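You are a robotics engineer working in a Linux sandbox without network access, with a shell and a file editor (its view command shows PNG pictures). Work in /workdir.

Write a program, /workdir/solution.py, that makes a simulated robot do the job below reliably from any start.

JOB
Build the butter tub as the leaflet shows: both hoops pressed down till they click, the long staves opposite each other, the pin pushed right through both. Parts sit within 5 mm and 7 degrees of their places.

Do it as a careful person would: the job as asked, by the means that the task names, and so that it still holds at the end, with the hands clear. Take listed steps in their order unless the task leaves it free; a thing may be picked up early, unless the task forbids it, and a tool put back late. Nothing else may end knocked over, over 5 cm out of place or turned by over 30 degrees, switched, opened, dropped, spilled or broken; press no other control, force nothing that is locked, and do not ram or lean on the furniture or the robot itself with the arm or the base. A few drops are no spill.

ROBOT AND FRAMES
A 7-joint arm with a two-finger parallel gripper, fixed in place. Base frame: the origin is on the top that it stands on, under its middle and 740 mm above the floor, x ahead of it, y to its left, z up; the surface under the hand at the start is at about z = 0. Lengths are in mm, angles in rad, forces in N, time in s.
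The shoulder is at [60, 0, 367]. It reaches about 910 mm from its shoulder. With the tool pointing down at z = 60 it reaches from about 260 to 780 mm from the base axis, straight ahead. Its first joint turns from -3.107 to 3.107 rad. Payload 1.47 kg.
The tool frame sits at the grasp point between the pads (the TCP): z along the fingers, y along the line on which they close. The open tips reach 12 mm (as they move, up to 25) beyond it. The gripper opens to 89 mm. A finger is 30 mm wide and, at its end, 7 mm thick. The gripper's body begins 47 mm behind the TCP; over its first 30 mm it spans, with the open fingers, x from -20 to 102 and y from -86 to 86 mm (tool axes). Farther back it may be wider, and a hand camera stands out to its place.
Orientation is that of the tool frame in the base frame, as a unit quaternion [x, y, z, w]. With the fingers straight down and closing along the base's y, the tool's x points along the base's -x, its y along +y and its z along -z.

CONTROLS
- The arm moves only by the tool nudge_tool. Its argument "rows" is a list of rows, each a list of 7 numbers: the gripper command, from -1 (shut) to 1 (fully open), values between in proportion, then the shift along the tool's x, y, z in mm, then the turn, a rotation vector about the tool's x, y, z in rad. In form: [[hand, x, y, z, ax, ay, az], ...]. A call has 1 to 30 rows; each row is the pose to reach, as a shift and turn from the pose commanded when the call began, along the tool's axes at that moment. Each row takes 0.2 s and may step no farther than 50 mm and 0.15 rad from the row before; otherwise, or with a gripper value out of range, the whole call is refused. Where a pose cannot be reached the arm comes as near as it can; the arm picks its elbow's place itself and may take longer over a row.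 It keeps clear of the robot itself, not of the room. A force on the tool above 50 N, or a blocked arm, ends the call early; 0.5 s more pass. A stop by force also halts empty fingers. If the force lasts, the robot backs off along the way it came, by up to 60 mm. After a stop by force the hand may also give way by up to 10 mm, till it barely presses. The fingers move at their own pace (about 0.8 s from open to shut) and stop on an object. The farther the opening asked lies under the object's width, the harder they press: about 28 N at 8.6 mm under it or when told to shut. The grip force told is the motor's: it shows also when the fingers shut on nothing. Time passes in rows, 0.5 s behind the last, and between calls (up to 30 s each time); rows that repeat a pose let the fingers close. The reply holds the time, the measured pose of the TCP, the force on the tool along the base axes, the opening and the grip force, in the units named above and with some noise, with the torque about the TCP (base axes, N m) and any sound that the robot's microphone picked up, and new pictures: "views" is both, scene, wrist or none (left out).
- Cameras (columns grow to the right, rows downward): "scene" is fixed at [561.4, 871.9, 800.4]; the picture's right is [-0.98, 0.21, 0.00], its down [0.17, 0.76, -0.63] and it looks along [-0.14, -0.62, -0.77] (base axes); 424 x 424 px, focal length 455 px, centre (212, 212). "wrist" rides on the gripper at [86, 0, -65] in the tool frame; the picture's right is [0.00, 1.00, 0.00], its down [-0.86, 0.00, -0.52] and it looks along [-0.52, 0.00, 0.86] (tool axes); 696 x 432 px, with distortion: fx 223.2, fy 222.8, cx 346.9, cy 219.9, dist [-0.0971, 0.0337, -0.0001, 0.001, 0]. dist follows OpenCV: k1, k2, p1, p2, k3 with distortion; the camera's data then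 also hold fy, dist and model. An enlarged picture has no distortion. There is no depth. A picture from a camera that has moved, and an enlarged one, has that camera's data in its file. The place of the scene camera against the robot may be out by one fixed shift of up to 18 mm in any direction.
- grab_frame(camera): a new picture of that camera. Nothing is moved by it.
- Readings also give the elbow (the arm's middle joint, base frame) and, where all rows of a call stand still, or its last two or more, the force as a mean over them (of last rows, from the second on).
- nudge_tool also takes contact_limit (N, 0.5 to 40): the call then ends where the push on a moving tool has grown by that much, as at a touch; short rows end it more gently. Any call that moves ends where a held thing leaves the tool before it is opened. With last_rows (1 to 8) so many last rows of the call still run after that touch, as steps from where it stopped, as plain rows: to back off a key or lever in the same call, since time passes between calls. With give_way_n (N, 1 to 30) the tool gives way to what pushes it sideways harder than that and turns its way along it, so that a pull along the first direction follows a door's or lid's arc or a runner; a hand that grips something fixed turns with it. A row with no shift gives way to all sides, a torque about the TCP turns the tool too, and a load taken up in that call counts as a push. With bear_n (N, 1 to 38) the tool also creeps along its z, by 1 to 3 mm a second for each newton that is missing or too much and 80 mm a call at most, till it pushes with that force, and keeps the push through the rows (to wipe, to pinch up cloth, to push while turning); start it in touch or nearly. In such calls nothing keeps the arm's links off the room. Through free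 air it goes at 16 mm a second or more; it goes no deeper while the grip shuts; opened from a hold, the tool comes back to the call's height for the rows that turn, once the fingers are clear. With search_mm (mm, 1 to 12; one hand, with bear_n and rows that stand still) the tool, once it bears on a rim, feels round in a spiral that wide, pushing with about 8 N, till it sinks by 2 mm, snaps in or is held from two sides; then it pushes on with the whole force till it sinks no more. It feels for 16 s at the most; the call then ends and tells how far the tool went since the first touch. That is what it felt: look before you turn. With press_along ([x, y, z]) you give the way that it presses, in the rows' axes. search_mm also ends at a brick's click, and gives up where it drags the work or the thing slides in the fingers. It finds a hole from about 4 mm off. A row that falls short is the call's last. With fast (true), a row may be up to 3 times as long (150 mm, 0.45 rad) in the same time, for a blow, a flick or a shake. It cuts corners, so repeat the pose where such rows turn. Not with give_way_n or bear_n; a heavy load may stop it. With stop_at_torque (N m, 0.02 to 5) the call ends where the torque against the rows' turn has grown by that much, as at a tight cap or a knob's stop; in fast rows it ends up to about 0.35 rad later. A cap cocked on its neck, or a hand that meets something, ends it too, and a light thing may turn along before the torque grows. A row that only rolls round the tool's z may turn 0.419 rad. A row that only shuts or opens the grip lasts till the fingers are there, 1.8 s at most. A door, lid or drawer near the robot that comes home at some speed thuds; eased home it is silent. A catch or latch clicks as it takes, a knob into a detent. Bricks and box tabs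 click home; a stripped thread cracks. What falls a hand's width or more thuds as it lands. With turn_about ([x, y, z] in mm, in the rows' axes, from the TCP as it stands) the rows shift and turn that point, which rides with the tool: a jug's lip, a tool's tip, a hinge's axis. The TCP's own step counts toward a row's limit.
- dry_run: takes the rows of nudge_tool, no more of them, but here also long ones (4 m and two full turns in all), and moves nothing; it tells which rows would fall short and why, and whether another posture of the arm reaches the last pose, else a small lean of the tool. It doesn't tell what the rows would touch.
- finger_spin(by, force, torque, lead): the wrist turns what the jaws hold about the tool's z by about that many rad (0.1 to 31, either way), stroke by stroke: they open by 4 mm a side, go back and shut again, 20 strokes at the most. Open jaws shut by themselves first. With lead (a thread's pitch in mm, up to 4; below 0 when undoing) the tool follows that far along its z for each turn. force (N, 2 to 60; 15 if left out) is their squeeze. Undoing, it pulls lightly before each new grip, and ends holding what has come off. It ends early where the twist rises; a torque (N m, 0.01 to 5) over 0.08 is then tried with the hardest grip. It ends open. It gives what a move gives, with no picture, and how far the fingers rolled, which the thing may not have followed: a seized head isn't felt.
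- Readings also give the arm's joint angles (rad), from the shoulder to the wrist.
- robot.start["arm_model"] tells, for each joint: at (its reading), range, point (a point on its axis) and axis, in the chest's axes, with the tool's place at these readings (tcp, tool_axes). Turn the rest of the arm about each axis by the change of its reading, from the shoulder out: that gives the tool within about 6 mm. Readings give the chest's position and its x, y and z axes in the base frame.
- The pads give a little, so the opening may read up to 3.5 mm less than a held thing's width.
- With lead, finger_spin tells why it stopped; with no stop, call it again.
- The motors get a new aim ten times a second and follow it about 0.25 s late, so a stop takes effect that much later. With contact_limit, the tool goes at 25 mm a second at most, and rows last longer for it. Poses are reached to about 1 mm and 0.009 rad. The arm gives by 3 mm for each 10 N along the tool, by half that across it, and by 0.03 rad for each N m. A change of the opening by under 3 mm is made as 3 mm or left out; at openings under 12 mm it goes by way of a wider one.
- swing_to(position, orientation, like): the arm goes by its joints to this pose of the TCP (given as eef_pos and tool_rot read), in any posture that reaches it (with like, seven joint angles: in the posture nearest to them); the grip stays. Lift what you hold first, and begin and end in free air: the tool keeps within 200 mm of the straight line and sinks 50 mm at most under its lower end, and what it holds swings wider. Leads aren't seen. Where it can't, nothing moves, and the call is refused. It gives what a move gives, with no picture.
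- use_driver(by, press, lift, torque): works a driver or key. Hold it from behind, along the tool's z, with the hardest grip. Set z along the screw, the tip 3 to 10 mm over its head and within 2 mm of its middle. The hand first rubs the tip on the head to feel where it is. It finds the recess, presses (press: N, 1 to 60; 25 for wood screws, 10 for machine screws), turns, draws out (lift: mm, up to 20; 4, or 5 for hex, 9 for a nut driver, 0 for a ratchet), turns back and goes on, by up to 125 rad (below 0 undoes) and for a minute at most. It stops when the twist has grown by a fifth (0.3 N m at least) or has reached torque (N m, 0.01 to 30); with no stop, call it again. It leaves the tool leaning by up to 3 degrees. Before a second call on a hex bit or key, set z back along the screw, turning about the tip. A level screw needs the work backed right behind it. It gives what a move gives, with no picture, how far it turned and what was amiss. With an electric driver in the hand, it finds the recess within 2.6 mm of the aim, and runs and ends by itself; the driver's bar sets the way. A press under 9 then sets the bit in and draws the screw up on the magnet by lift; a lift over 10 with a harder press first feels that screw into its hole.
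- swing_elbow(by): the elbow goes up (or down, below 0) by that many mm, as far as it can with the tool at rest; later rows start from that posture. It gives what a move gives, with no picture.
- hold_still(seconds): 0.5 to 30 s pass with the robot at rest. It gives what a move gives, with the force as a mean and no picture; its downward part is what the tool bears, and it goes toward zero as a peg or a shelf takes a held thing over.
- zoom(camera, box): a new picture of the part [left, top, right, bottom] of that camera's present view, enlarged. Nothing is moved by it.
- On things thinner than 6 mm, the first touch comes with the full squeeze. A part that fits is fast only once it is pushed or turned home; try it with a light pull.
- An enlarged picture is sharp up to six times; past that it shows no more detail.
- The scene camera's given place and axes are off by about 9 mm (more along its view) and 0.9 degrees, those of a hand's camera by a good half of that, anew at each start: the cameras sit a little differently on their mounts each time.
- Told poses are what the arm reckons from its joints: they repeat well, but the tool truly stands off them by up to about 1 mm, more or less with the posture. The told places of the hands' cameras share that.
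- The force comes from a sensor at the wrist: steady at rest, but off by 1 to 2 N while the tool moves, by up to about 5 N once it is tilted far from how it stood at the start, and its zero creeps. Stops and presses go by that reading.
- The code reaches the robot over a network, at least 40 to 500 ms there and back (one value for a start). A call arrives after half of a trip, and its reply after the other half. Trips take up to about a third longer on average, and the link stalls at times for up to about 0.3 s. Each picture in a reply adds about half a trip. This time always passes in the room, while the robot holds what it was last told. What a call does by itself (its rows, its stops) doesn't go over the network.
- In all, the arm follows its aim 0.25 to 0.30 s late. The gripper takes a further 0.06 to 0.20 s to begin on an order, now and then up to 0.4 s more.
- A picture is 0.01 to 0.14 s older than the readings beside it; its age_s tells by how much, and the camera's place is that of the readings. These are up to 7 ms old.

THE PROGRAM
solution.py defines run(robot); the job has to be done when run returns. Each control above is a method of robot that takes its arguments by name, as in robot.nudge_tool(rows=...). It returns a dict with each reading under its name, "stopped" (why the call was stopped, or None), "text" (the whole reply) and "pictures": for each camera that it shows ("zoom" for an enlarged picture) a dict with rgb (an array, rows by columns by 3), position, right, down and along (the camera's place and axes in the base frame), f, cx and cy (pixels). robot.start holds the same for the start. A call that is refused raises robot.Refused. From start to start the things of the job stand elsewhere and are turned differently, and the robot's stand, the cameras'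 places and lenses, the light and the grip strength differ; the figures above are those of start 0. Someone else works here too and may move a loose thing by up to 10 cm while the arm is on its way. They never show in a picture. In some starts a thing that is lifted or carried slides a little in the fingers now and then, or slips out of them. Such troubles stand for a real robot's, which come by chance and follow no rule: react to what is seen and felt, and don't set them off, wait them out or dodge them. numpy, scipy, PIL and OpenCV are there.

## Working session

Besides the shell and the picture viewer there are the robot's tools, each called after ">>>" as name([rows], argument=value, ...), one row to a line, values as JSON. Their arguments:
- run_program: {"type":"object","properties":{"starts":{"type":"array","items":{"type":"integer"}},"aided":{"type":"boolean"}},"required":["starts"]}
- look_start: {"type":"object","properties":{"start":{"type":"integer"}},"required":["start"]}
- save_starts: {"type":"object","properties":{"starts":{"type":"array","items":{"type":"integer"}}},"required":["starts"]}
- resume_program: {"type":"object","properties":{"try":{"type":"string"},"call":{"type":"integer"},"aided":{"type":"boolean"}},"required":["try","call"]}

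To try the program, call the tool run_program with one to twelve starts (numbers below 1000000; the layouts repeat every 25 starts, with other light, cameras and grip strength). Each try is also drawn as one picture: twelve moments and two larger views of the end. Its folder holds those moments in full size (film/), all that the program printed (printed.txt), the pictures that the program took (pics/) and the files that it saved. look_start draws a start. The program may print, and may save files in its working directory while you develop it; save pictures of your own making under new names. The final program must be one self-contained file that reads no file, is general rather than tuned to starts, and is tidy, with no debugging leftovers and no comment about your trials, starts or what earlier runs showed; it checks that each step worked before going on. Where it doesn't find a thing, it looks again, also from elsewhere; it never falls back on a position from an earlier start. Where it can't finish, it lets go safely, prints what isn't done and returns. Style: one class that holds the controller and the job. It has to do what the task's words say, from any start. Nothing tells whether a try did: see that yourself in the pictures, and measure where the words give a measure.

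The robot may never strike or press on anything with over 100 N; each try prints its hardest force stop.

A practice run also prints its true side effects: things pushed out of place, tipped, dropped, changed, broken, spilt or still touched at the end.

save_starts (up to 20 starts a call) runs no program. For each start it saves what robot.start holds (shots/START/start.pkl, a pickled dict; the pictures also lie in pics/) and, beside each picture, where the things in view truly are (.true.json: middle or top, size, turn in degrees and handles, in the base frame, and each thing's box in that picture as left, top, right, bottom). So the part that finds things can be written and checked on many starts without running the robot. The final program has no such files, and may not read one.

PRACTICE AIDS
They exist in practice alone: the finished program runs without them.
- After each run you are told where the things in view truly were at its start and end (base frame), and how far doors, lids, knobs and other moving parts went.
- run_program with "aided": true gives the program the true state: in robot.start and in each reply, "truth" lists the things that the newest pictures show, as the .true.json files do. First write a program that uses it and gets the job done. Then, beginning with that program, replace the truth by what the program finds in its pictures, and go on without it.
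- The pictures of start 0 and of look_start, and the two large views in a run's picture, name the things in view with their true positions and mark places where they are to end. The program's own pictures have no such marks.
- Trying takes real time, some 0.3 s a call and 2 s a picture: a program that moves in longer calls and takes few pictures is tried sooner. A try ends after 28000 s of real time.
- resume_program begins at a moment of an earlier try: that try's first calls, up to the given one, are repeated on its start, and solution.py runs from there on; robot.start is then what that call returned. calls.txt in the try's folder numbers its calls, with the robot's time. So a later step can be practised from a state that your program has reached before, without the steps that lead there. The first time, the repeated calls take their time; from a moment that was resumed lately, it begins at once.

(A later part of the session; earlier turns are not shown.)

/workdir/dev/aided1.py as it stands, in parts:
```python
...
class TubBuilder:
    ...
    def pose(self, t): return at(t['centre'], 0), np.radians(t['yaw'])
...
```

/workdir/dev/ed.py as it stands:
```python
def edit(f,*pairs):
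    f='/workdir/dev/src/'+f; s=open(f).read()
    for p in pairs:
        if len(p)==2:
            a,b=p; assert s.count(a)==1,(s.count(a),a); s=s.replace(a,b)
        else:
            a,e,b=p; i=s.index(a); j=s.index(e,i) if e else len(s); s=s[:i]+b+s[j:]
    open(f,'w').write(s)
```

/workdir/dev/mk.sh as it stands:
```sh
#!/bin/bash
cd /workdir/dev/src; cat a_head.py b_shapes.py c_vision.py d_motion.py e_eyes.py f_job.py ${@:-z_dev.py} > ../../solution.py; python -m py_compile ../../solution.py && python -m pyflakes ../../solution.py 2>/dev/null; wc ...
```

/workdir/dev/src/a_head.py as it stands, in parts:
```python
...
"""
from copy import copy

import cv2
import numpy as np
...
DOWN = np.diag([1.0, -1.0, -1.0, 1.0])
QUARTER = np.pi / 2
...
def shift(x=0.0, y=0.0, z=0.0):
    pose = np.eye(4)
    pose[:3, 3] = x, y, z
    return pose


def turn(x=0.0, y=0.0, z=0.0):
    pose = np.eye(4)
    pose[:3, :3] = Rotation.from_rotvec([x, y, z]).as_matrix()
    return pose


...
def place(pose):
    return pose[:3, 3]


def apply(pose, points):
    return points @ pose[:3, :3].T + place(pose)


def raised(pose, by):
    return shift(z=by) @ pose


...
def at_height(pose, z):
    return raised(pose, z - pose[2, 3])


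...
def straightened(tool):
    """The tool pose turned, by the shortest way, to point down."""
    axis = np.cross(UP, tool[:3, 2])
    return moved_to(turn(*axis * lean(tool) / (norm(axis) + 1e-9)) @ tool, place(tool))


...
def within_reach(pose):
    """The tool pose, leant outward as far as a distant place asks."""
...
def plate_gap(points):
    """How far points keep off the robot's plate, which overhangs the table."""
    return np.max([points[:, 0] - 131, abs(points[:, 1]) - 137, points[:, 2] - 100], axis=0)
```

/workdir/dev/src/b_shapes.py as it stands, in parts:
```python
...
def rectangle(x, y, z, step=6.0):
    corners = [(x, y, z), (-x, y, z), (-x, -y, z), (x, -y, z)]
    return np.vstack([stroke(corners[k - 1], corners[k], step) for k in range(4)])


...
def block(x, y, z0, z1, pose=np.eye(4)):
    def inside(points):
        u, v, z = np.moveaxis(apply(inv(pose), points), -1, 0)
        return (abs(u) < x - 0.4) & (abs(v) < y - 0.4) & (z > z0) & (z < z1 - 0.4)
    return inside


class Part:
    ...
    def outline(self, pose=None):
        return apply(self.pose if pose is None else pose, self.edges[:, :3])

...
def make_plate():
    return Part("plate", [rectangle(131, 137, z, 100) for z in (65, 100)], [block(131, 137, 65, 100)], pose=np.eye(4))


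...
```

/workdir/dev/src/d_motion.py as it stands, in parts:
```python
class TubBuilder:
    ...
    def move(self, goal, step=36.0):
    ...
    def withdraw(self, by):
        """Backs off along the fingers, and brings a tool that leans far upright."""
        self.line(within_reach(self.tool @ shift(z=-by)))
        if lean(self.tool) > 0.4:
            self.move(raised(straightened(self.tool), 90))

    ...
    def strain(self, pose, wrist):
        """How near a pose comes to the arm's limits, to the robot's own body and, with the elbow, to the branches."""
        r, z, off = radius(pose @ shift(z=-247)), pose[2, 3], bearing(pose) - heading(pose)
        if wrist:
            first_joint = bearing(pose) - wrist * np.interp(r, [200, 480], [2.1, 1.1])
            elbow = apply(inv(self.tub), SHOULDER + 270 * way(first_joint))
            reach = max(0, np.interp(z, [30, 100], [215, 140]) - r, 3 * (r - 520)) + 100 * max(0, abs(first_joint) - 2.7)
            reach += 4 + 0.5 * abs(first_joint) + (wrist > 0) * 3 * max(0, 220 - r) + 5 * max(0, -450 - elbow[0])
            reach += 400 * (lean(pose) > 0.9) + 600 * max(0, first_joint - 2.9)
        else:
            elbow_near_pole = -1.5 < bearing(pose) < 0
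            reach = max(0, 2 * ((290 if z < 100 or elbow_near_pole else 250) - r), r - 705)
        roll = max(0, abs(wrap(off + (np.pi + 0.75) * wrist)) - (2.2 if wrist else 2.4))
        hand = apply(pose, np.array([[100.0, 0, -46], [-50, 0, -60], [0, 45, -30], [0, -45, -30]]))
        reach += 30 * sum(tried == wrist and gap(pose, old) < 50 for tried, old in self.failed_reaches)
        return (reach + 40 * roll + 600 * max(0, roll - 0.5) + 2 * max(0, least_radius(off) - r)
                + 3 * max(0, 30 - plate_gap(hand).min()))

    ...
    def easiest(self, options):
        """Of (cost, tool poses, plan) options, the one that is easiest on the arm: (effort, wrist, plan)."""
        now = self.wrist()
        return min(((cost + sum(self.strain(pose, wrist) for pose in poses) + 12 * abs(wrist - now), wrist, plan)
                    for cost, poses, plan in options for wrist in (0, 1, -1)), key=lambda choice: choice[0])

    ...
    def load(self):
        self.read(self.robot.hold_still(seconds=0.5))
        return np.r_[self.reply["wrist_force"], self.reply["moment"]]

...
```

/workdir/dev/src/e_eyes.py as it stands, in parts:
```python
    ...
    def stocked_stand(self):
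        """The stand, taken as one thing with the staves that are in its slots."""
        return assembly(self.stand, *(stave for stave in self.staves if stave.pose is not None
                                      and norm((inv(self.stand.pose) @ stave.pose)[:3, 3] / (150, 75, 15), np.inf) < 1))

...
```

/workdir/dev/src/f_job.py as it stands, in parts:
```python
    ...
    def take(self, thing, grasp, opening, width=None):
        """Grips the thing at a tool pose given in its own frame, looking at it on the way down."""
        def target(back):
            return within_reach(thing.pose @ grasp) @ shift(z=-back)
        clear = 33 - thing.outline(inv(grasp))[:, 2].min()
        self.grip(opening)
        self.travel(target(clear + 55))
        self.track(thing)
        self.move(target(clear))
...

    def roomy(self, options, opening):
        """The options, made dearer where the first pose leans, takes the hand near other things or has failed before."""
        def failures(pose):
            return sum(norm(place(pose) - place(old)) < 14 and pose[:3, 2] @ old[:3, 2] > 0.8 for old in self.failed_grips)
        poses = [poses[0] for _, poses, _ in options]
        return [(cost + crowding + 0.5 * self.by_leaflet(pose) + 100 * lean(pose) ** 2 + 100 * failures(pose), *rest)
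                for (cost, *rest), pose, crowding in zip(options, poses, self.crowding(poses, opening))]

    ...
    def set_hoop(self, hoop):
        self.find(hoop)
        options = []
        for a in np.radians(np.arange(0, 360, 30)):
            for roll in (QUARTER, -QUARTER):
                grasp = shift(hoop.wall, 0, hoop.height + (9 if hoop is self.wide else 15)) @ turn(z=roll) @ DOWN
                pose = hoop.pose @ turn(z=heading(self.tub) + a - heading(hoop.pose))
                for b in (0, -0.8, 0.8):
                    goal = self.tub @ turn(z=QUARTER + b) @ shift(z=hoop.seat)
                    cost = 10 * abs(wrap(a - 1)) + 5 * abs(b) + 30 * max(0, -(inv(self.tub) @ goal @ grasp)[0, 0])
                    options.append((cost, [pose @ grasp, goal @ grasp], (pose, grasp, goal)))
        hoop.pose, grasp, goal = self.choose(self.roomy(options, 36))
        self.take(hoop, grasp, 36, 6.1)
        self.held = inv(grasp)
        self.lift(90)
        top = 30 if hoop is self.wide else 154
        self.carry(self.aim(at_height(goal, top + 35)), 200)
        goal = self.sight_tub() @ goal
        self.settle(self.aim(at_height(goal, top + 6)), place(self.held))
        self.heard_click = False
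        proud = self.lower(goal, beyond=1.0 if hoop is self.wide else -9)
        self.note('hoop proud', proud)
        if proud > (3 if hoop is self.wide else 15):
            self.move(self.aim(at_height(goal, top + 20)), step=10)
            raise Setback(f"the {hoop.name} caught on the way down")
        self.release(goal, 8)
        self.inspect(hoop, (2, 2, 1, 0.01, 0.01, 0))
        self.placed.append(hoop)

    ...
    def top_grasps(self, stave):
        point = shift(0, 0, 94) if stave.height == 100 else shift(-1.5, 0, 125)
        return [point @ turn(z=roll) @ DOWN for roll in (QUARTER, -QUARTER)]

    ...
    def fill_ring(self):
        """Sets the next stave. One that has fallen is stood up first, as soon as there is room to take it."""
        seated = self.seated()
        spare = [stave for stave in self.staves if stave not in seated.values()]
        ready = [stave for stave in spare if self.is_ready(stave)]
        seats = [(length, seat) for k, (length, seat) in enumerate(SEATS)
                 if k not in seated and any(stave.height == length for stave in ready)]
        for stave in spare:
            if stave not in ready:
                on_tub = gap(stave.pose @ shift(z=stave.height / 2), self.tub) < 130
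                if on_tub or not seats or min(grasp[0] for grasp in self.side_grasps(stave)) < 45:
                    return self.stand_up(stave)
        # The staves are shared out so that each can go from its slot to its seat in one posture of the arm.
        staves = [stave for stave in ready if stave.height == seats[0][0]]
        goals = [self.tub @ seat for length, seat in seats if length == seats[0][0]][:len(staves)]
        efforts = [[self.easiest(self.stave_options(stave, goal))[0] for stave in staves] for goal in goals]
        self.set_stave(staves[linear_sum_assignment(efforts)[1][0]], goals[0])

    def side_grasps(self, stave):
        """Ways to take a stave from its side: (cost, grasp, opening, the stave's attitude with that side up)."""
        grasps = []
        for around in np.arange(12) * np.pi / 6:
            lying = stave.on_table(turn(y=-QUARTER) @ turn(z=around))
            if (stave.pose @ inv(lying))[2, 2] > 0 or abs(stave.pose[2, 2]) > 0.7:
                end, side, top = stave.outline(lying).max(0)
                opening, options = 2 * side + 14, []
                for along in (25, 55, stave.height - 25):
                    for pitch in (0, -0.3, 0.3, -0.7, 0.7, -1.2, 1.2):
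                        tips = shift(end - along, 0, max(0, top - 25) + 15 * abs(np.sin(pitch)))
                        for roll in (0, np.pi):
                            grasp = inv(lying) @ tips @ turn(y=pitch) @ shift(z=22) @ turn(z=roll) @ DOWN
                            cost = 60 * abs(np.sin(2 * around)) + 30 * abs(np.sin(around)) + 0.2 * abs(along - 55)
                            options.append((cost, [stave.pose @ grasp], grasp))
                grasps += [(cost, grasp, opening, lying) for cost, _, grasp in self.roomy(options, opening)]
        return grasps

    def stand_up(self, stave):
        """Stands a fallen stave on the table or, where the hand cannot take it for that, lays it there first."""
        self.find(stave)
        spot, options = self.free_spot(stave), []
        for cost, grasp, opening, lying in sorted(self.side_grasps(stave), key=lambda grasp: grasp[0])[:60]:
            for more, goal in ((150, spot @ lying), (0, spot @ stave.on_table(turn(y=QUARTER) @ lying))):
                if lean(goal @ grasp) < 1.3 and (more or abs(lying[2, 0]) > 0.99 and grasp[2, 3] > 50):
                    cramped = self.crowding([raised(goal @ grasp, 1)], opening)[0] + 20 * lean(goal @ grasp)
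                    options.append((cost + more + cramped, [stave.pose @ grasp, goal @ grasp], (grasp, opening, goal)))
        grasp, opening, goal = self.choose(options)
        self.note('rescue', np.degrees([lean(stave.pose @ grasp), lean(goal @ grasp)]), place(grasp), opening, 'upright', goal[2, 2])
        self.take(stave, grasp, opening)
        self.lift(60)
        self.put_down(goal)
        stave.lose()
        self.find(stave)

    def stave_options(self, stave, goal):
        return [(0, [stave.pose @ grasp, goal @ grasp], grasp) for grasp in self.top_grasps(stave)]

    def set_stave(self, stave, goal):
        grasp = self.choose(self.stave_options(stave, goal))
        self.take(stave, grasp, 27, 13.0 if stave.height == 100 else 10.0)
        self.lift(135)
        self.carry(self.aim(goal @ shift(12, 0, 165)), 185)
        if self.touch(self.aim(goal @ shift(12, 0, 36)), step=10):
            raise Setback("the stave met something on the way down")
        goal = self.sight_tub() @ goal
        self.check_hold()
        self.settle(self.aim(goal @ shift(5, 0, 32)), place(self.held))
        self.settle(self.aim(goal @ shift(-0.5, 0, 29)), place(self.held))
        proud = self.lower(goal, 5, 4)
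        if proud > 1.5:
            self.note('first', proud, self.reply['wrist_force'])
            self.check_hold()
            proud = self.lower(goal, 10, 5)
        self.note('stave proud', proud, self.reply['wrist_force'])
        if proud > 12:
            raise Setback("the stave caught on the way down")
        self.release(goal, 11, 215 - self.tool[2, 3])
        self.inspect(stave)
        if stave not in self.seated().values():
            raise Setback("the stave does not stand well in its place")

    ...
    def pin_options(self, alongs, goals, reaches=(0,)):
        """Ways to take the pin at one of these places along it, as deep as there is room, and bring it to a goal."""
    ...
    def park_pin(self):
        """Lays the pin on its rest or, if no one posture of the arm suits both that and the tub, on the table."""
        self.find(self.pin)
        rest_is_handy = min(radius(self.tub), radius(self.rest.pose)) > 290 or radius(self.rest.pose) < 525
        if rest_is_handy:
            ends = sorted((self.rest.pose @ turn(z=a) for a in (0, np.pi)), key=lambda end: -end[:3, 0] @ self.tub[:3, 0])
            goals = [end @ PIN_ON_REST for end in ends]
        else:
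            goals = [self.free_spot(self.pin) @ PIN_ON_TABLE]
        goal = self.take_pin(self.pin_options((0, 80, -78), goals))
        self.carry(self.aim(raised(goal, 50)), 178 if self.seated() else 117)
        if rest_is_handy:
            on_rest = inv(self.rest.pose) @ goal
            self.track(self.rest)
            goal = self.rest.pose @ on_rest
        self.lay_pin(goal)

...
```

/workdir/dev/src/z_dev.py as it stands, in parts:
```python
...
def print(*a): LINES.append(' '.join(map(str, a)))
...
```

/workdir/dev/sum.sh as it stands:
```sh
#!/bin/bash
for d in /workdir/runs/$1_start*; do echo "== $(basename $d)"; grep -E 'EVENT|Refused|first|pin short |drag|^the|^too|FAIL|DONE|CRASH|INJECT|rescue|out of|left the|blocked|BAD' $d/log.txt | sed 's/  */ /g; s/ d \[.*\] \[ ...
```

View /workdir/runs/059_start424/film.png

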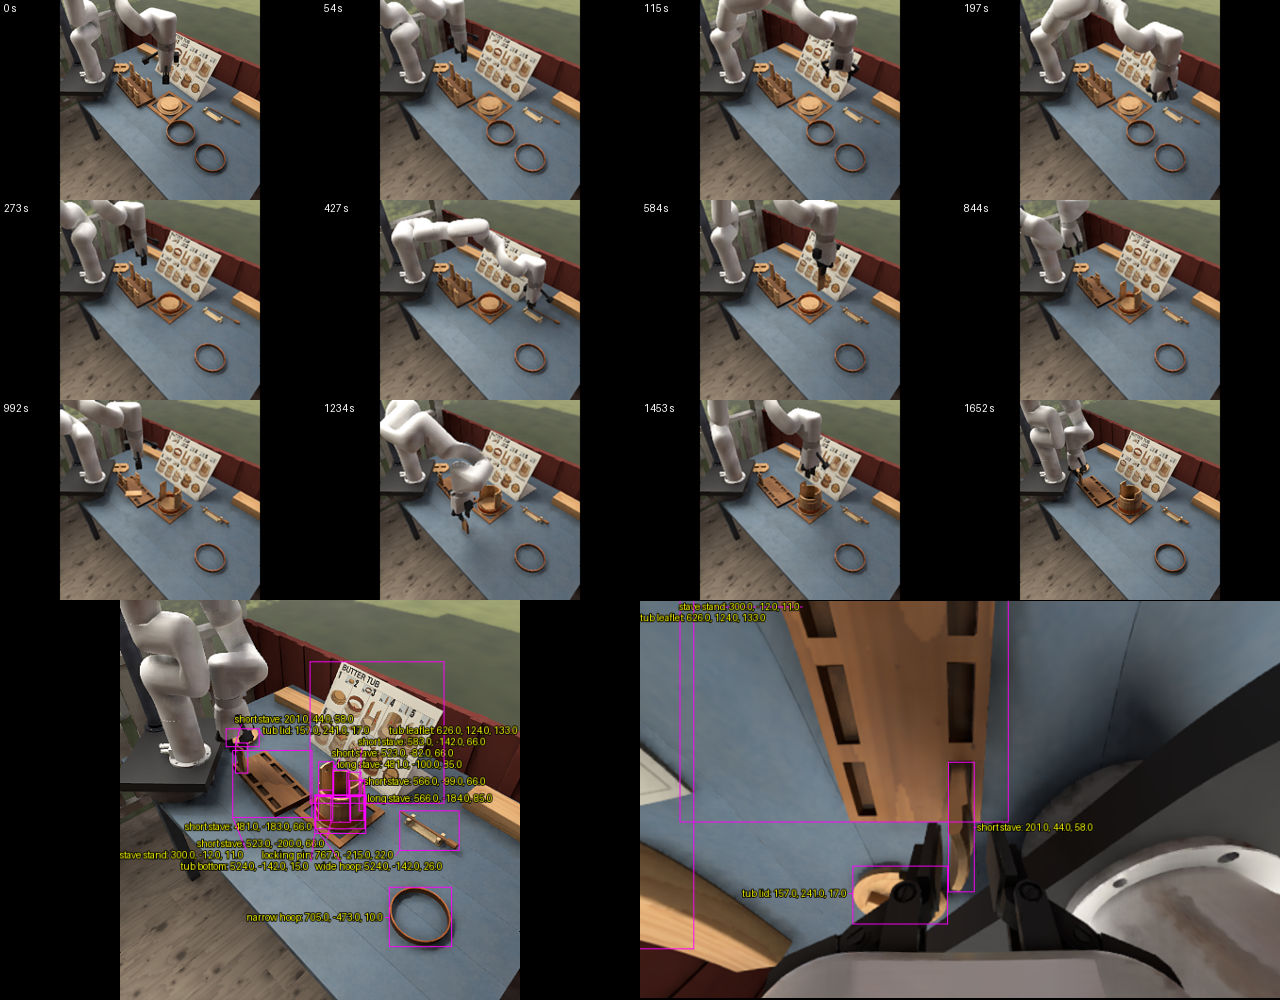

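```bash
cd /workdir/dev; cat > /tmp/e.py <<'E'
import sys; sys.path.insert(0,'/workdir/dev')
from ed import edit
edit('a_head.py',("abs(points[:, 1]) - 137, points","abs(points[:, 1] - 40) - 178, points"))
edit('b_shapes.py',('[rectangle(131, 137, z, 100) for z in (65, 100)], [block(131, 137, 65, 100)], pose=np.eye(4))',
 '[rectangle(131, 178, z, 100) for z in (65, 100)], [block(131, 178, 65, 100)], pose=shift(y=40))'))
edit('d_motion.py',
 ("self.move(raised(straightened(self.tool), 90))","self.move(at_height(straightened(self.tool), min(self.tool[2, 3] + 90, 340)))"),
 ("else 250) - r), r - 705)","else 250) - r), r - 705, 6 * (r - 790))"))
edit('f_job.py',
 ("        # The staves are shared out","    def side_grasps",'''        # The staves are shared out so that each can go from its slot to its seat in one posture of the arm.
        # One that cannot is left till last, and goes by way of the table.
        staves = [stave for stave in ready if stave.height == seats[0][0]]
        goals = [self.tub @ seat for length, seat in seats if length == seats[0][0]][:len(staves)]
        efforts = np.array([[self.easiest(self.stave_options(stave, goal))[0] for stave in staves] for goal in goals])
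        first = linear_sum_assignment(np.minimum(efforts, 160 - 2 * np.arange(len(goals))[:, None]))[1][0]
        if efforts[0, first] > 160 and staves[first] in self.stocked_stand().members:
            return self.stand_up(staves[first])
        self.set_stave(staves[first], goals[0])

'''),
 ('''        return [(0, [stave.pose @ grasp, goal @ grasp], grasp) for grasp in self.top_grasps(stave)]
''','''        return [(100 * self.failures(stave.pose @ grasp), [stave.pose @ grasp, goal @ grasp], grasp)
                for grasp in self.top_grasps(stave)]
'''),
 ("        self.take(stave, grasp, 27, 13.0","        by_plate = plate_gap(stave.outline()).min() < 35\n        self.take(stave, grasp, 20 if by_plate else 27, 13.0"),
 ("    def roomy(self","        poses = [poses[0] for",'''    def failures(self, pose):
        """How often a grip has failed at about this pose of the tool."""
        return sum(norm(place(pose) - place(old)) < 14 and pose[:3, 2] @ old[:3, 2] > 0.8 for old in self.failed_grips)

    def roomy(self, options, opening):
        """The options, made dearer where the first pose leans, takes the hand near other things or has failed before."""
'''),
 ("100 * failures(pose)","100 * self.failures(pose)"),
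 ('"""Stands a fallen stave on the table or, where the hand cannot take it for that, lays it there first."""','"""Stands a stave on bare table or, where the hand cannot take it for that, lays it there first."""'),
 ("self.pin_options((0, 80, -78), goals)","self.pin_options((0, 25, -25, 80, -78), goals)"))
E
python /tmp/e.py && ./mk.sh
```

```text
1617 ../../solution.py
```

>>> run_program(starts=[423,424], aided=true)

```text
start 423: the program ran to its end; ended at 1080 s after 679 calls; force stops 0; side effects: none; picture: runs/062_start423/film.png
truly, at the start (base frame, mm): long stave middle [219.0, 327.0, 77.0], turned -67.0 degrees; short stave middle [136.0, 292.0, 58.0], turned -67.0 degrees; short stave middle [164.0, 227.0, 58.0], turned -67.0 degrees; short stave middle [191.0, 163.0, 58.0], turned -67.0 degrees; long stave middle [301.0, 133.0, 77.0], turned -67.0 degrees; short stave middle [218.0, 98.0, 58.0], turned -67.0 degrees; short stave middle [247.0, 262.0, 58.0], turned -67.0 degrees; short stave middle [274.0, 198.0, 58.0], turned -67.0 degrees; tub lid middle [226.0, 509.0, 17.0], turned -24.0 degrees; locking pin middle [335.0, -331.0, 22.0], turned -69.0 degrees; wide hoop middle [171.0, -273.0, 14.0], turned -99.0 degrees; narrow hoop middle [190.0, -480.0, 10.0], turned -92.0 degrees; tub leaflet middle [557.0, 16.0, 133.0], turned -83.0 degrees; tub bottom middle [270.0, -70.0, 15.0], turned -90.0 degrees; pin rest middle [334.0, -328.0, 12.0], turned -69.0 degrees
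truly, at the end (base frame, mm): long stave middle [270.0, -130.0, 85.0], turned 0.0 degrees; short stave middle [313.0, -112.0, 66.0], turned 45.0 degrees; long stave middle [270.0, -11.0, 85.0], turned -180.0 degrees; short stave middle [211.0, -70.0, 66.0], turned -90.0 degrees; short stave middle [228.0, -28.0, 66.0], turned -135.0 degrees; short stave middle [229.0, -112.0, 66.0], turned -46.0 degrees; tub lid middle [270.0, -70.0, 127.0], turned 90.0 degrees; locking pin middle [271.0, -71.0, 131.0], turned -90.0 degrees; wide hoop middle [270.0, -70.0, 26.0], turned -68.0 degrees; narrow hoop middle [270.0, -70.0, 104.0], turned -62.0 degrees; tub bottom middle [270.0, -70.0, 15.0], turned -90.0 degrees; pin rest middle [334.0, -328.0, 12.0], turned -69.0 degrees; tub leaflet middle [557.0, 16.0, 133.0], turned -83.0 degrees; stave stand middle [218.0, 212.0, 11.0], turned -67.0 degrees
['DONE 1079.7']

start 424: the program ran to its end; ended at 578 s after 329 calls; force stops 0; side effects: none; picture: runs/062_start424/film.png
truly, at the start (base frame, mm): long stave middle [273.0, 99.0, 77.0], turned -53.0 degrees; short stave middle [201.0, 44.0, 58.0], turned -53.0 degrees; short stave middle [244.0, -11.0, 58.0], turned -53.0 degrees; short stave middle [286.0, -67.0, 58.0], turned -53.0 degrees; long stave middle [400.0, -69.0, 77.0], turned -53.0 degrees; short stave middle [328.0, -123.0, 58.0], turned -53.0 degrees; short stave middle [315.0, 43.0, 58.0], turned -53.0 degrees; short stave middle [358.0, -13.0, 58.0], turned -53.0 degrees; tub lid middle [157.0, 241.0, 17.0], turned 92.0 degrees; locking pin middle [828.0, -210.0, 7.0], turned -40.0 degrees; wide hoop middle [576.0, -339.0, 14.0], turned -48.0 degrees; narrow hoop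 middle [705.0, -473.0, 10.0], turned -70.0 degrees; tub bottom middle [523.0, -141.0, 15.0], turned -45.0 degrees; stave stand middle [300.0, -12.0, 11.0], turned -53.0 degrees; pin rest middle [764.0, -212.0, 12.0], turned -45.0 degrees; tub leaflet middle [626.0, 124.0, 133.0], turned -50.0 degrees
truly, at the end (base frame, mm): long stave middle [273.0, 99.0, 77.0], turned -53.0 degrees; short stave middle [201.0, 44.0, 58.0], turned -53.0 degrees; short stave middle [244.0, -11.0, 58.0], turned -53.0 degrees; short stave middle [286.0, -67.0, 58.0], turned -53.0 degrees; long stave middle [400.0, -69.0, 77.0], turned -53.0 degrees; short stave middle [328.0, -123.0, 58.0], turned -53.0 degrees; short stave middle [315.0, 43.0, 58.0], turned -53.0 degrees; short stave middle [358.0, -13.0, 58.0], turned -53.0 degrees; tub lid middle [157.0, 241.0, 17.0], turned 92.0 degrees; locking pin middle [830.0, -207.0, 6.0], turned -39.0 degrees; wide hoop middle [524.0, -142.0, 27.0], turned -18.0 degrees; narrow hoop middle [705.0, -473.0, 10.0], turned -70.0 degrees; pin rest middle [764.0, -212.0, 12.0], turned -45.0 degrees; juniper billet middle [1018.0, -184.0, 28.0], turned -47.0 degrees; tub bottom middle [524.0, -142.0, 15.0], turned -45.0 degrees; tub leaflet middle [626.0, 124.0, 133.0], turned -50.0 degrees
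['FAILED too many tries went wrong']
```

```bash
cd /workdir; dev/sum.sh 062 150; sed -n 47,140p runs/062_start424/log.txt | cut -c1-200
```

```text
== 062_start423
 !! out of reach, : row 7 (row 7: the arm would meet the robot's body; short by 11.0 mm and 0.017 rad) [225.3 95.2 264.3] [ 2.5 0.6 -2.4 2.6 -2.6 -1. | [142 t1077] pin short -0.03 [1.0, 0.3, 0.2]|DONE 1079.7|
== 062_start424
 [42 t228] still locking pin 0.68 err [ 2.2 2.3 -0.8] tilt 2/2 BAD|the fingers did not get down to the locking pin| [49 t288] still locking pin 0.72 err [ 2.7 1.4 -0.8] tilt 2/2 BAD|the fingers did not get down to the locking pin| [57 t365] still locking pin 0.72 err [ 2.9 0.7 -0.8] tilt 2/2 BAD|the fingers did not get down to the locking pin| [68 t444] track locking pin 0.65 err [ 1.7 3.1 -0.7] tilt 2/2 BAD|the fingers did not get down to the locking pin| [73 t496] still locking pin 0.77 err [5.1 0.3 0.2] tilt 2/23 BAD|the fingers did not get down to the locking pin|the fingers did not get down to the locking pin|FAILED too many tries went wrong|
  [41 t220] choose 24.86 0
  [42 t228] still locking pin d [-0.3  1.6  0. ] [ 0.  -0.   0.2] 0.68 err [ 2.2  2.3 -0.8] tilt 2/2 BAD
  [42 t228] choose 73.78 0
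  [43 t240] track locking pin d [-1.4 -0.9  0. ] [-0.  -0.  -0.1] 0.65 err [ 0.8  1.4 -0.7] tilt 2/2
  [44 t242] track locking pin d [-0.1  0.3  0. ] [-0.  -0.  -0.1] 0.71 err [ 0.7  1.7 -0.7] tilt 2/2
the fingers did not get down to the locking pin
RECOVER at [246.2 164.5  31.9]
  [44 t254] choose 5.98 0
  [47 t270] review long stave d [-0.3 -0.3 -1. ] [ 0.   0.2 -0.1] 0.67 err [-0.6 -0.2 -1. ] tilt 0/0
  [47 t270] review short stave d [-0.2 -0.  -1.2] [ 0.3  0.2 -0.1] 0.66 err [-0.2 -0.1 -1.2] tilt 0/0
  [47 t270] review short stave d [-0.2 -0.4 -1.2] [ 0.1  0.3 -0.1] 0.73 err [-0.5  0.2 -1.2] tilt 0/0
  [47 t270] review long stave d [ 0.  -0.7 -1.1] [ 0.1  0.2 -0.1] 0.73 err [ 0.1 -0.1 -1.1] tilt 0/0
  [47 t270] review short stave d [-1.  -0.4 -0.7] [0.  0.8 0.1] 0.71 err [-0.9  0.4 -0.7] tilt 1/0
  [47 t270] review short stave d [ 0.6 -0.4 -0.5] [ 0.  -0.2 -0.7] 0.68 err [ 0.2  0.3 -0.5] tilt 0/0
  [47 t270] review short stave d [ 0.3 -0.7 -0.5] [-0.2 -0.1 -0.4] 0.68 err [ 0.4  0.3 -0.5] tilt 0/0
  [47 t270] review short stave d [ 0.9 -1.8 -0.4] [-0.8 -0.3 -0.6] 0.62 err [-0.2 -0.5 -0.4] tilt 1/0
  [47 t270] choose 1.59 0
  [48 t282] still wide hoop d [ 0.2 -1.4 -0. ] [ 0.  0. -0.] 0.83 err [ 0.5 -0.9 -0.1] tilt 0/0
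  [48 t282] choose 23.66 0
  [49 t288] still locking pin d [ 2.  -0.4 -0.1] [-0.  -0.  -0.2] 0.72 err [ 2.7  1.4 -0.8] tilt 2/2 BAD
  [49 t288] choose 23.9 0
  [50 t289] still locking pin d [-0.8 -0.5  0. ] [-0.   0.  -0.1] 0.74 err [ 1.9  0.9 -0.8] tilt 2/2
  [50 t289] choose 176.46 0
  [51 t305] track locking pin d [-1.2  0.2  0. ] [ 0.  -0.   0.2] 0.66 err [ 0.7  1.1 -0.7] tilt 2/2
  [52 t307] track locking pin d [ 0.3 -0.4 -0. ] [ 0.  -0.   0.1] 0.65 err [ 1.   0.7 -0.7] tilt 2/2
the fingers did not get down to the locking pin
RECOVER at [284.9 166.7  33. ]
  [52 t318] choose 5.97 0
  [55 t333] review long stave d [-0.6 -0.8  0.4] [-0.1  0.1  0.1] 0.68 err [-1.1 -0.8 -0.6] tilt 0/0
  [55 t333] review short stave d [-0.5 -0.7  1.1] [-0.2  0.1 -0.1] 0.68 err [-0.6 -0.6 -0.1] tilt 0/0
  [55 t333] review short stave d [-0.6  0.1  0.8] [0.2 0.2 0.1] 0.71 err [-1.   0.2 -0.4] tilt 1/0
  [55 t333] review long stave d [-0.4  0.2  0.5] [0.  0.1 0.1] 0.73 err [-0.2  0.1 -0.6] tilt 0/0
  [55 t333] review short stave d [-0.7 -0.6  0.9] [ 0.  -0.1  0.2] 0.69 err [-1.7 -0.2  0.1] tilt 1/0
  [55 t333] review short stave d [-0.7 -0.5  0.5] [-0.1  0.1  0.2] 0.7 err [-0.5 -0.1 -0. ] tilt 0/0
  [55 t333] review short stave d [-2.   0.7  0.3] [0.6 0.9 0.3] 0.66 err [-0.7  0.4 -0.2] tilt 1/0
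  [55 t333] review short stave d [-1.3  0.6  0.5] [ 0.4  0.5 -0. ] 0.64 err [-1.  -0.2  0. ] tilt 0/0
  [55 t333] choose 1.8 0
  [56 t344] still wide hoop d [0.4 0.3 0. ] [-0.  0. -0.] 0.57 err [ 0.8 -0.6 -0.1] tilt 0/0
  [56 t344] choose 23.63 0
  wrist 0 [ 0.1 -0.3  0.   2.3  0.   1.1  1.6]
  [57 t365] still locking pin d [ 1.9  0.  -0.1] [-0.   0.  -0.2] 0.72 err [ 2.9  0.7 -0.8] tilt 2/2 BAD
  [57 t365] choose 23.87 0
  [58 t366] still locking pin d [-0.7  0.1  0. ] [-0. -0. -0.] 0.72 err [ 2.2  0.9 -0.8] tilt 2/2
  [58 t366] choose 186.82 0
  [59 t380] track locking pin d [-1.2  0.4  0. ] [ 0.  -0.   0.2] 0.67 err [ 1.   1.3 -0.7] tilt 2/2
  [60 t382] track locking pin d [-0.1 -0.4  0. ] [ 0. -0.  0.] 0.7 err [ 0.9  1.  -0.7] tilt 2/2
the fingers did not get down to the locking pin
RECOVER at [237.5 162.6  31.3]
  [60 t395] choose 5.98 0
  [63 t410] review long stave d [0.4 0.8 0.4] [ 0.2 -0.1  0.1] 0.7 err [-0.9 -0.2 -0.2] tilt 0/0
  [63 t410] review short stave d [ 0.2  0.9 -0.3] [ 0.3 -0.  -0. ] 0.68 err [-0.4  0.1 -0.4] tilt 0/0
  [63 t410] review short stave d [ 0.5  0.6 -0.1] [ 0.  -0.3 -0. ] 0.73 err [-0.7  0.8 -0.6] tilt 0/0
  [63 t410] review long stave d [ 0.3 -0.1  0.3] [-0.4 -0.2 -0.1] 0.72 err [-0.1  0.4 -0.3] tilt 0/0
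  [63 t410] review short stave d [0.9 0.8 0. ] [ 0.2 -0.4  0. ] 0.71 err [-1.2  0.3  0.2] tilt 0/0
  [63 t410] review short stave d [-0.6  0.8 -0.1] [0.2 0.5 0.1] 0.68 err [-0.7  0.5 -0.2] tilt 0/0
  [63 t410] review short stave d [1.  0.2 0.2] [-0.2 -0.5  0.1] 0.68 err [-0.2  0.8  0. ] tilt 0/0
  [63 t410] review short stave d [0.2 0.6 0.4] [ 0.  -0.1 -0.1] 0.63 err [-0.9  0.4  0.4] tilt 0/0
  [63 t410] choose 1.78 0
  [64 t422] still wide hoop d [-0.8 -0.1 -0. ] [-0.  0.  0.] 0.82 err [ 0.1 -0.7 -0.1] tilt 0/0
  [64 t422] choose 23.65 0
  [65 t427] still locking pin d [ 1.5  0.2 -0. ] [-0.  -0.  -0.2] 0.73 err [ 2.4  1.2 -0.8] tilt 2/2
  [65 t427] choose 23.83 0
  [66 t429] still locking pin d [-0.9 -0.2  0. ] [0. 0. 0.] 0.73 err [ 1.5  1.  -0.7] tilt 2/2
  [66 t429] choose 274.58 0
  [67 t442] track locking pin d [-0.1  0.9  0. ] [0.  0.  0.2] 0.65 err [ 1.4  1.9 -0.7] tilt 2/2
  [68 t444] track locking pin d [ 0.2  1.2 -0. ] [ 0.  -0.   0.1] 0.65 err [ 1.7  3.1 -0.7] tilt 2/2 BAD
the fingers did not get down to the locking pin
RECOVER at [285.6 169.8  33.2]
  [68 t457] choose 5.98 0
  wrist 0 [ 0.1 -0.3  0.   2.3  0.   1.1  1.6]
  [71 t479] review long stave d [ 0.1  0.1 -0.7] [ 0.  -0.  -0.1] 0.69 err [-0.8 -0.1 -0.9] tilt 0/0
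  [71 t479] review short stave d [ 0.3 -0.4 -0.7] [-0.2 -0.1 -0. ] 0.68 err [-0.3 -0.2 -1.1] tilt 0/0
  [71 t479] review short stave d [ 0.  -0.4 -0.5] [-0.1 -0.   0. ] 0.72 err [-0.7  0.5 -1. ] tilt 0/0
  [71 t479] review long stave d [ 0.  -0.1 -0.7] [ 0.1  0.  -0. ] 0.71 err [-0.   0.2 -1. ] tilt 0/0
  [71 t479] review short stave d [-0.3 -0.  -0.7] [-0.1  0.4 -0.2] 0.7 err [-1.2  0.4 -0.6] tilt 1/0
  [71 t479] review short stave d [ 0.6 -0.2 -0.6] [-0.  -0.2  0. ] 0.68 err [-0.2  0.4 -0.8] tilt 0/0
  [71 t479] review short stave d [ 0.6 -0.5 -0.7] [-0.2 -0.2 -0.4] 0.68 err [ 0.2  0.5 -0.6] tilt 0/0
  [71 t479] review short stave d [ 0.4 -0.4 -1. ] [0.1 0.  0.1] 0.64 err [-0.5 -0.1 -0.6] tilt 0/0
  [71 t479] choose 1.73 0
  [72 t490] still wide hoop d [-0.1 -0.2 -0. ] [-0.  0.  0.] 0.83 err [ 0.  -0.9 -0.1] tilt 0/0
  [72 t490] choose 23.88 0
  [73 t496] still locking pin d [ 3.1  0.8 -0.1] [ 0.  -0.   0.5] 0.77 err [5.1 0.3 0.2] tilt 2/23 BAD
  [73 t496] choose 24.32 0
  [74 t497] still locking pin d [-3.8  0.3  0.1] [-0. -0. -0.] 0.78 err [1.3 0.6 0.3] tilt 2/23
  [74 t497] choose 119.93 0
  [75 t511] track locking pin d [ 0.6  0.6 -0. ] [ 0.  -0.   0.3] 0.69 err [1.9 1.2 0.2] tilt 2/23
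  [76 t514] track locking pin d [-0.6 -0.7  0. ] [-0. -0. -0.] 0.67 err [1.3 0.5 0.3] tilt 2/23
the fingers did not get down to the locking pin
RECOVER at [260.2 169.3  32.6]
  [76 t524] choose 5.96 0
  [79 t538] review long stave d [ 0.6 -0.7  0.5] [-0.3 -0.1  0.4] 0.66 err [-0.3 -0.6 -0.4] tilt 0/0
  [79 t538] review short stave d [ 0.6 -0.1  0.7] [-0.1 -0.1  0.3] 0.65 err [ 0.3 -0.2 -0.4] tilt 0/0
  [79 t538] review short stave d [0.4 0.3 0.7] [ 0.1  0.  -0.1] 0.72 err [-0.2  0.8 -0.3] tilt 0/0
  [79 t538] review long stave d [0.5 0.6 0.6] [ 0.1 -0.   0.1] 0.71 err [ 0.4  0.7 -0.4] tilt 0/0
```

```bash
cd /workdir; cat > /tmp/q.py <<'E'
import pickle, numpy as np
np.set_printoptions(precision=2,suppress=True,linewidth=170)
L=pickle.load(open('runs/062_start424/log.pkl','rb'))['log']
for i in (44,52,60,68,76):
    e=L[i]; T=e['tool']; print(i,e['kind'],e['name'],T[:3,3],'head',np.degrees(np.arctan2(T[1,0],T[0,0])).round(), 'z',T[:3,2], 'x',T[:3,0],'y',T[:3,1], e['joints'],e['opening'])
    c=np.array([[x,y,25] for x in (15,-15) for y in (18,-18)]); print('  lowest corner below tcp',(c@T[:3,:3].T)[:,2].min())
E
python /tmp/q.py
```

```text
44 track locking pin [ 809.2 -197.5   45.5] head -41.0 z [ 0.36 -0.11 -0.93] x [ 0.71 -0.61  0.35] y [-0.61 -0.78 -0.14] [-0.18  1.29 -0.13  0.96  0.18  0.51  0.36] 22.0
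  lowest corner below tcp -30.97118412607644
52 track locking pin [ 835.9 -221.4   44.6] head -44.0 z [ 0.54 -0.17 -0.82] x [ 0.61 -0.59  0.53] y [-0.58 -0.79 -0.22] [-0.01  1.45 -0.52  0.86  0.93  0.37 -0.03] 21.6
  lowest corner below tcp -32.382524990373895
60 track locking pin [ 802.9 -191.3   46.5] head -40.0 z [ 0.31 -0.09 -0.95] x [ 0.73 -0.62  0.3 ] y [-0.61 -0.78 -0.12] [-0.08  1.32 -0.33  0.91  0.45  0.64  0.25] 22.0
  lowest corner below tcp -30.32591016363988
68 track locking pin [ 837.7 -219.9   45.7] head -43.0 z [ 0.55 -0.16 -0.82] x [ 0.62 -0.58  0.53] y [-0.57 -0.79 -0.22] [ 0.07  1.52 -0.76  0.82  1.24  0.48 -0.11] 22.4
  lowest corner below tcp -32.362754219061046
76 track locking pin [ 822.5 -203.    44.5] head -41.0 z [ 0.45 -0.13 -0.89] x [ 0.68 -0.6   0.43] y [-0.58 -0.79 -0.18] [ 0.07  1.44 -0.68  0.89  1.04  0.56 -0.02] 22.4
  lowest corner below tcp -31.80434369137688
```

```bash
cd /workdir/dev; cat > /tmp/e.py <<'E'
import sys; sys.path.insert(0,'/workdir/dev')
from ed import edit
edit('f_job.py',
 ('''        def target(back):
            return within_reach(thing.pose @ grasp) @ shift(z=-back)
''','''        def target(back):
            tips = np.array([[x, y * (opening / 2 + 7), 25] for x in (15, -15) for y in (1, -1)])
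            leant = within_reach(thing.pose @ grasp)
            sunk = min(1, apply(thing.pose @ grasp, tips)[:, 2].min()) - apply(leant, tips)[:, 2].min()
            return raised(leant, max(0, sunk)) @ shift(z=-back)
'''))
E
python /tmp/e.py && ./mk.sh
```

```text
1620 ../../solution.py
```

>>> run_program(starts=[424], aided=true)

```text
start 424: the program ran to its end; ended at 1215 s after 778 calls; force stops 0; side effects: none; picture: runs/063_start424/film.png
truly, at the start (base frame, mm): long stave middle [273.0, 99.0, 77.0], turned -53.0 degrees; short stave middle [201.0, 44.0, 58.0], turned -53.0 degrees; short stave middle [244.0, -11.0, 58.0], turned -53.0 degrees; short stave middle [286.0, -67.0, 58.0], turned -53.0 degrees; long stave middle [400.0, -69.0, 77.0], turned -53.0 degrees; short stave middle [328.0, -123.0, 58.0], turned -53.0 degrees; short stave middle [315.0, 43.0, 58.0], turned -53.0 degrees; short stave middle [358.0, -13.0, 58.0], turned -53.0 degrees; tub lid middle [157.0, 241.0, 17.0], turned 92.0 degrees; locking pin middle [828.0, -210.0, 7.0], turned -40.0 degrees; wide hoop middle [576.0, -339.0, 14.0], turned -48.0 degrees; narrow hoop middle [705.0, -473.0, 10.0], turned -70.0 degrees; tub bottom middle [523.0, -141.0, 15.0], turned -45.0 degrees; stave stand middle [300.0, -12.0, 11.0], turned -53.0 degrees; pin rest middle [764.0, -212.0, 12.0], turned -45.0 degrees; tub leaflet middle [626.0, 124.0, 133.0], turned -50.0 degrees
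truly, at the end (base frame, mm): long stave middle [482.0, -99.0, 85.0], turned -135.0 degrees; short stave middle [465.0, -141.0, 66.0], turned -90.0 degrees; short stave middle [524.0, -82.0, 66.0], turned -179.0 degrees; short stave middle [565.0, -99.0, 66.0], turned 135.0 degrees; long stave middle [566.0, -184.0, 85.0], turned 45.0 degrees; short stave middle [524.0, -200.0, 66.0], turned 0.0 degrees; short stave middle [482.0, -184.0, 66.0], turned -46.0 degrees; tub lid middle [157.0, 241.0, 17.0], turned 92.0 degrees; locking pin middle [769.0, -212.0, 22.0], turned -45.0 degrees; wide hoop middle [524.0, -141.0, 26.0], turned -18.0 degrees; narrow hoop middle [524.0, -141.0, 104.0], turned -159.0 degrees; stave stand middle [300.0, -12.0, 11.0], turned -53.0 degrees; juniper billet middle [382.0, 453.0, 20.0], turned -42.0 degrees
['FAILED too many tries went wrong']
```

```bash
cd /workdir; dev/sum.sh 063 170 | tr '|' '\n'; grep -n -E 'choose|wrist|RECOVER|lid' runs/063_start424/log.txt | tail -48 | cut -c1-200
```

```text
== 063_start424
EVENT slide long stave [-0.8 0. 8.2] 0.0
EVENT slide long stave [ 0.6 -0. 6.2] -0.0
EVENT slide short stave [0.4 0.1 5.4] -0.0
EVENT slide short stave [-0.3 0.1 6. ] 0.0
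 [112 t738] rescue [21.2 21.2] [-15.1 -0. 95.5] 64.42 upright 1.0
EVENT slide short stave [0.4 0.5 1.6] -1.0
EVENT slide short stave [-0.8 -0.1 6.6] 0.0
EVENT slide narrow hoop [-1.1 0.9 -0.2] -1.0
EVENT slide locking pin [ 1.9 0.6 -0. ] -9.0
 !! out of reach, : row 4 (row 4: the arm would meet the robot's body; short by 8.0 mm and 0.0 rad) [156.9 240.1 49.5] [ 0.6 0.5 0.8 2.6 1.9 -0.4 -0.6] 36.0
the fingers did not get down to the tub lid
 !! out of reach, : row 3 (row 3: the arm would meet the robot's body; short by 7.0 mm and 0.0 rad) [157.4 239.4 48.4] [ 0.6 0.5 0.8 2.6 1.9 -0.4 -0.6] 35.6
the fingers did not get down to the tub lid
 !! out of reach, : row 3 (row 3: the arm would meet the robot's body; short by 7.0 mm and 0.0 rad) [156.5 242.1 49.4] [ 1.1 0.2 -0.1 2.9 -0.5 -0. 1.5] 35.6
the fingers did not get down to the tub lid
 !! out of reach, : row 3 (row 3: the arm would meet the robot's body; short by 7.0 mm and 0.0 rad) [156.4 240.1 49. ] [ 0.6 0.5 0.8 2.6 1.9 -0.4 -0.6] 36.0
the fingers did not get down to the tub lid
 !! out of reach, : row 3 (row 3: the arm would meet the robot's body; short by 7.0 mm and 0.0 rad) [156.7 240.4 48.1] [ 1.1 0.2 -0. 2.9 -0.5 -0. 1.5] 36.0
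the fingers did not get down to the tub lid
 !! out of reach, : row 3 (row 3: the arm would meet the robot's body; short by 7.0 mm and 0.0 rad) [157.5 240.2 48.2] [ 0.6 0.5 0.8 2.6 1.9 -0.4 -0.6] 36.0
the fingers did not get down to the tub lid
FAILED too many tries went wrong

237:EVENT slide locking pin [ 1.9  0.6 -0. ] -9.0
241:  [150 t1013] choose 0.42 0
242:  [151 t1023] still tub lid d [0.1 1.  0. ] [0.  0.  0.1] 0.72 err [ 0.2  0.4 -0. ] tilt 0/0
243:  [151 t1023] choose 47.7 1
244:  wrist 1 [-0.9  0.5  1.4  1.8  2.6 -1.3 -1. ]
245:  [152 t1042] track tub lid d [-1.  -0.6  0. ] [ 0.   0.  -0.1] 0.74 err [-0.8 -0.2 -0. ] tilt 0/0
246:  [153 t1043] track tub lid d [0.2 0.1 0. ] [ 0.  0. -0.] 0.77 err [-0.7 -0.1 -0. ] tilt 0/0
248:the fingers did not get down to the tub lid
249:RECOVER at [-529.1   11.1   49.5]
250:  wrist 0 [ 0.1 -0.3  0.   2.3  0.   1.1  1.6]
251:  [153 t1062] choose 1.17 0
252:  [154 t1065] still tub lid d [0.9 0.3 0. ] [0.  0.  0.1] 0.7 err [ 0.2  0.2 -0. ] tilt 0/0
253:  [154 t1065] choose 177.36 1
254:  wrist 1 [-0.9  0.5  1.4  1.8  2.6 -1.3 -1. ]
255:  [155 t1084] track tub lid d [-1.1 -0.5  0. ] [ 0.   0.  -0.1] 0.73 err [-0.8 -0.3 -0. ] tilt 0/0
256:  [156 t1085] track tub lid d [-0.2 -0.1  0. ] [0.  0.  0.1] 0.77 err [-1.  -0.4 -0. ] tilt 0/0
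258:the fingers did not get down to the tub lid
259:RECOVER at [-528.3   10.9   48.4]
260:  wrist 0 [ 0.1 -0.3  0.   2.3  0.   1.1  1.6]
261:  [156 t1105] choose 1.2 0
262:  [157 t1108] still tub lid d [1.1 0.5 0. ] [0. 0. 0.] 0.69 err [ 0.   0.1 -0. ] tilt 0/0
263:  [157 t1108] choose 287.38 0
264:  [158 t1113] track tub lid d [-0.5  0.1  0. ] [0.  0.  0.1] 0.76 err [-0.4  0.2 -0. ] tilt 0/0
265:  [159 t1114] track tub lid d [ 1.3 -0.1  0. ] [ 0.   0.  -0.1] 0.77 err [ 0.8  0.1 -0. ] tilt 0/0
267:the fingers did not get down to the tub lid
268:RECOVER at [-530.8   12.2   49.4]
269:  [160 t1124] still tub lid d [-1.  -0.2  0. ] [0. 0. 0.] 0.76 err [-0.2 -0.1 -0. ] tilt 0/0
270:  [160 t1124] choose 408.57 1
271:  wrist 1 [-0.9  0.5  1.4  1.8  2.6 -1.3 -1. ]
272:  [161 t1143] track tub lid d [-0.9 -0.1  0. ] [ 0.  0. -0.] 0.76 err [-1.  -0.3 -0. ] tilt 0/0
273:  [162 t1145] track tub lid d [0.3 0.2 0. ] [ 0.  0. -0.] 0.75 err [-0.7 -0.  -0. ] tilt 0/0
275:the fingers did not get down to the tub lid
276:RECOVER at [-529.5   10.7   49. ]
277:  wrist 0 [ 0.1 -0.3  0.   2.3  0.   1.1  1.6]
278:  [162 t1166] choose 10.18 0
279:  [163 t1170] still tub lid d [ 0.5 -0.2  0. ] [ 0.  0. -0.] 0.73 err [-0.2 -0.3 -0. ] tilt 0/0
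280:  [163 t1170] choose 518.28 0
281:  [164 t1176] track tub lid d [0.  0.5 0. ] [ 0.   0.  -0.1] 0.77 err [-0.2  0.3 -0. ] tilt 0/0
282:  [165 t1178] track tub lid d [ 0.2 -0.1  0. ] [0.  0.  0.1] 0.78 err [-0.   0.2 -0. ] tilt 0/0
284:the fingers did not get down to the tub lid
285:RECOVER at [-529.5   11.2   48.1]
286:  [166 t1189] still tub lid d [ 0.1 -0.3  0. ] [ 0.   0.  -0.1] 0.77 err [ 0.  -0.1 -0. ] tilt 0/0
287:  [166 t1189] choose 637.87 1
288:  wrist 1 [-0.9  0.5  1.4  1.8  2.6 -1.3 -1. ]
289:  [167 t1207] track tub lid d [-0.9 -0.1  0. ] [ 0.  0. -0.] 0.76 err [-0.9 -0.2 -0. ] tilt 0/0
290:  [168 t1208] track tub lid d [ 0.  -0.3  0. ] [0. 0. 0.] 0.79 err [-0.8 -0.4 -0. ] tilt 0/0
292:the fingers did not get down to the tub lid
294:TRUTH [('long stave', [-59.0, 0.0, 85.0], 0), ('short stave', [-42.0, -42.0, 66.0], 0), ('short stave', [-42.0, 42.0, 66.0], 0), ('short stave', [-1.0, 59.0, 66.0], 0), ('long stave', [60.0, -1.0,
```

View /workdir/runs/063_start424/film.png

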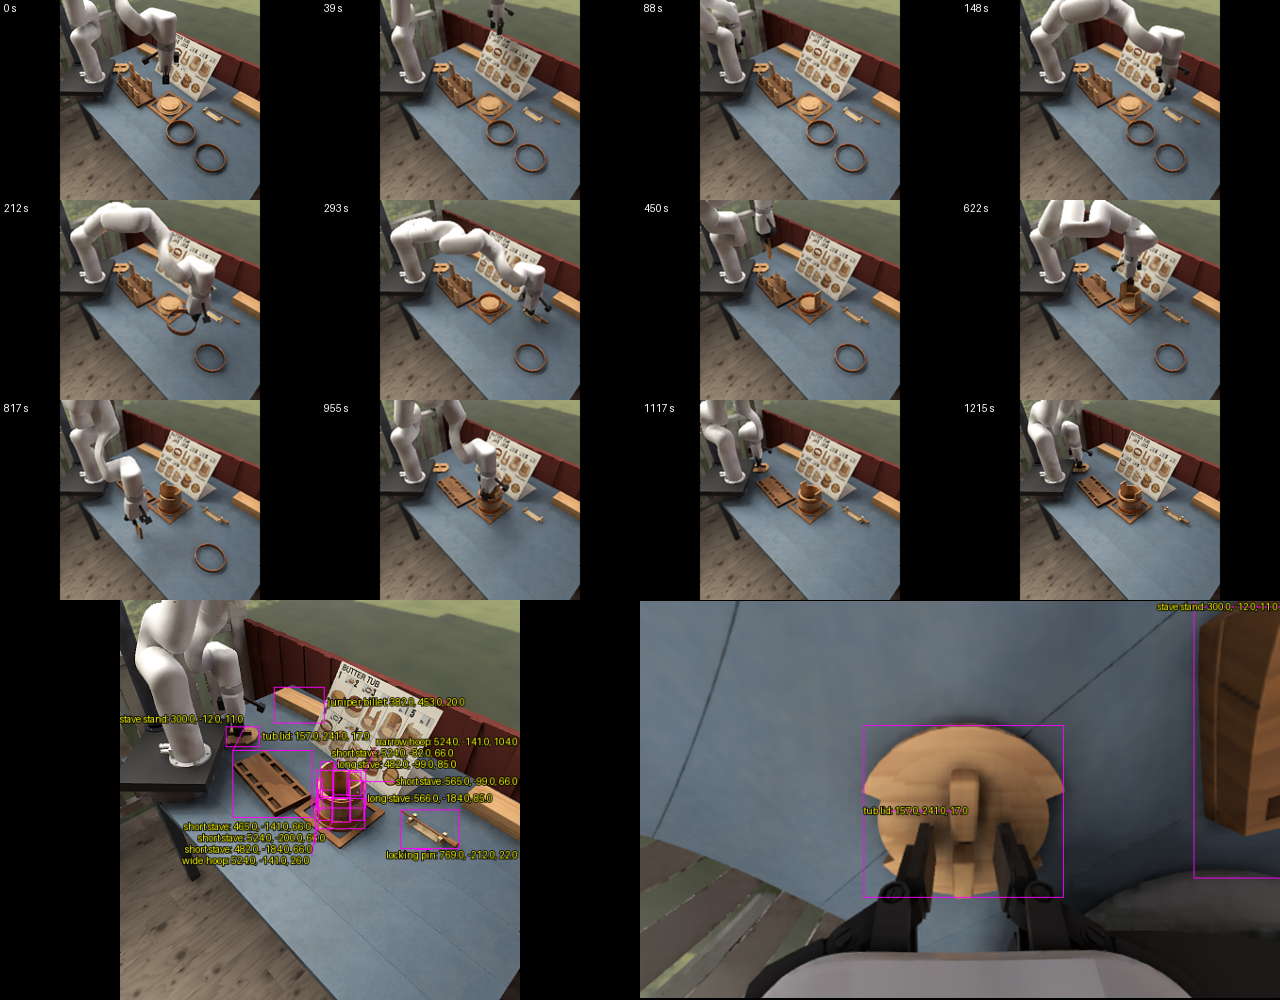

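```bash
cd /workdir/dev; cat > /tmp/e.py <<'E'
import sys; sys.path.insert(0,'/workdir/dev')
from ed import edit
edit('f_job.py',
 ('''        for roll in (QUARTER, -QUARTER):
            grasp = shift(z=42) @ turn(z=roll) @ DOWN
            for goal in (self.tub @ shift(z=110), self.tub @ shift(z=110) @ turn(z=np.pi)):
                options.append((0, [self.lid.pose @ grasp, goal @ grasp], (grasp, goal)))
''','''        for along, roll, half_turn in product((0, 24, -24), (QUARTER, -QUARTER), (0, np.pi)):
            grasp = shift(0, along, 42) @ turn(z=roll) @ DOWN
            goal = self.tub @ shift(z=110) @ turn(z=half_turn)
            options.append((abs(along) / 3, [self.lid.pose @ grasp, goal @ grasp], (grasp, goal)))
'''))
edit('a_head.py',("from copy import copy\n","from copy import copy\nfrom itertools import product\n"))
E
python /tmp/e.py && ./mk.sh
```

```text
1621 ../../solution.py
```

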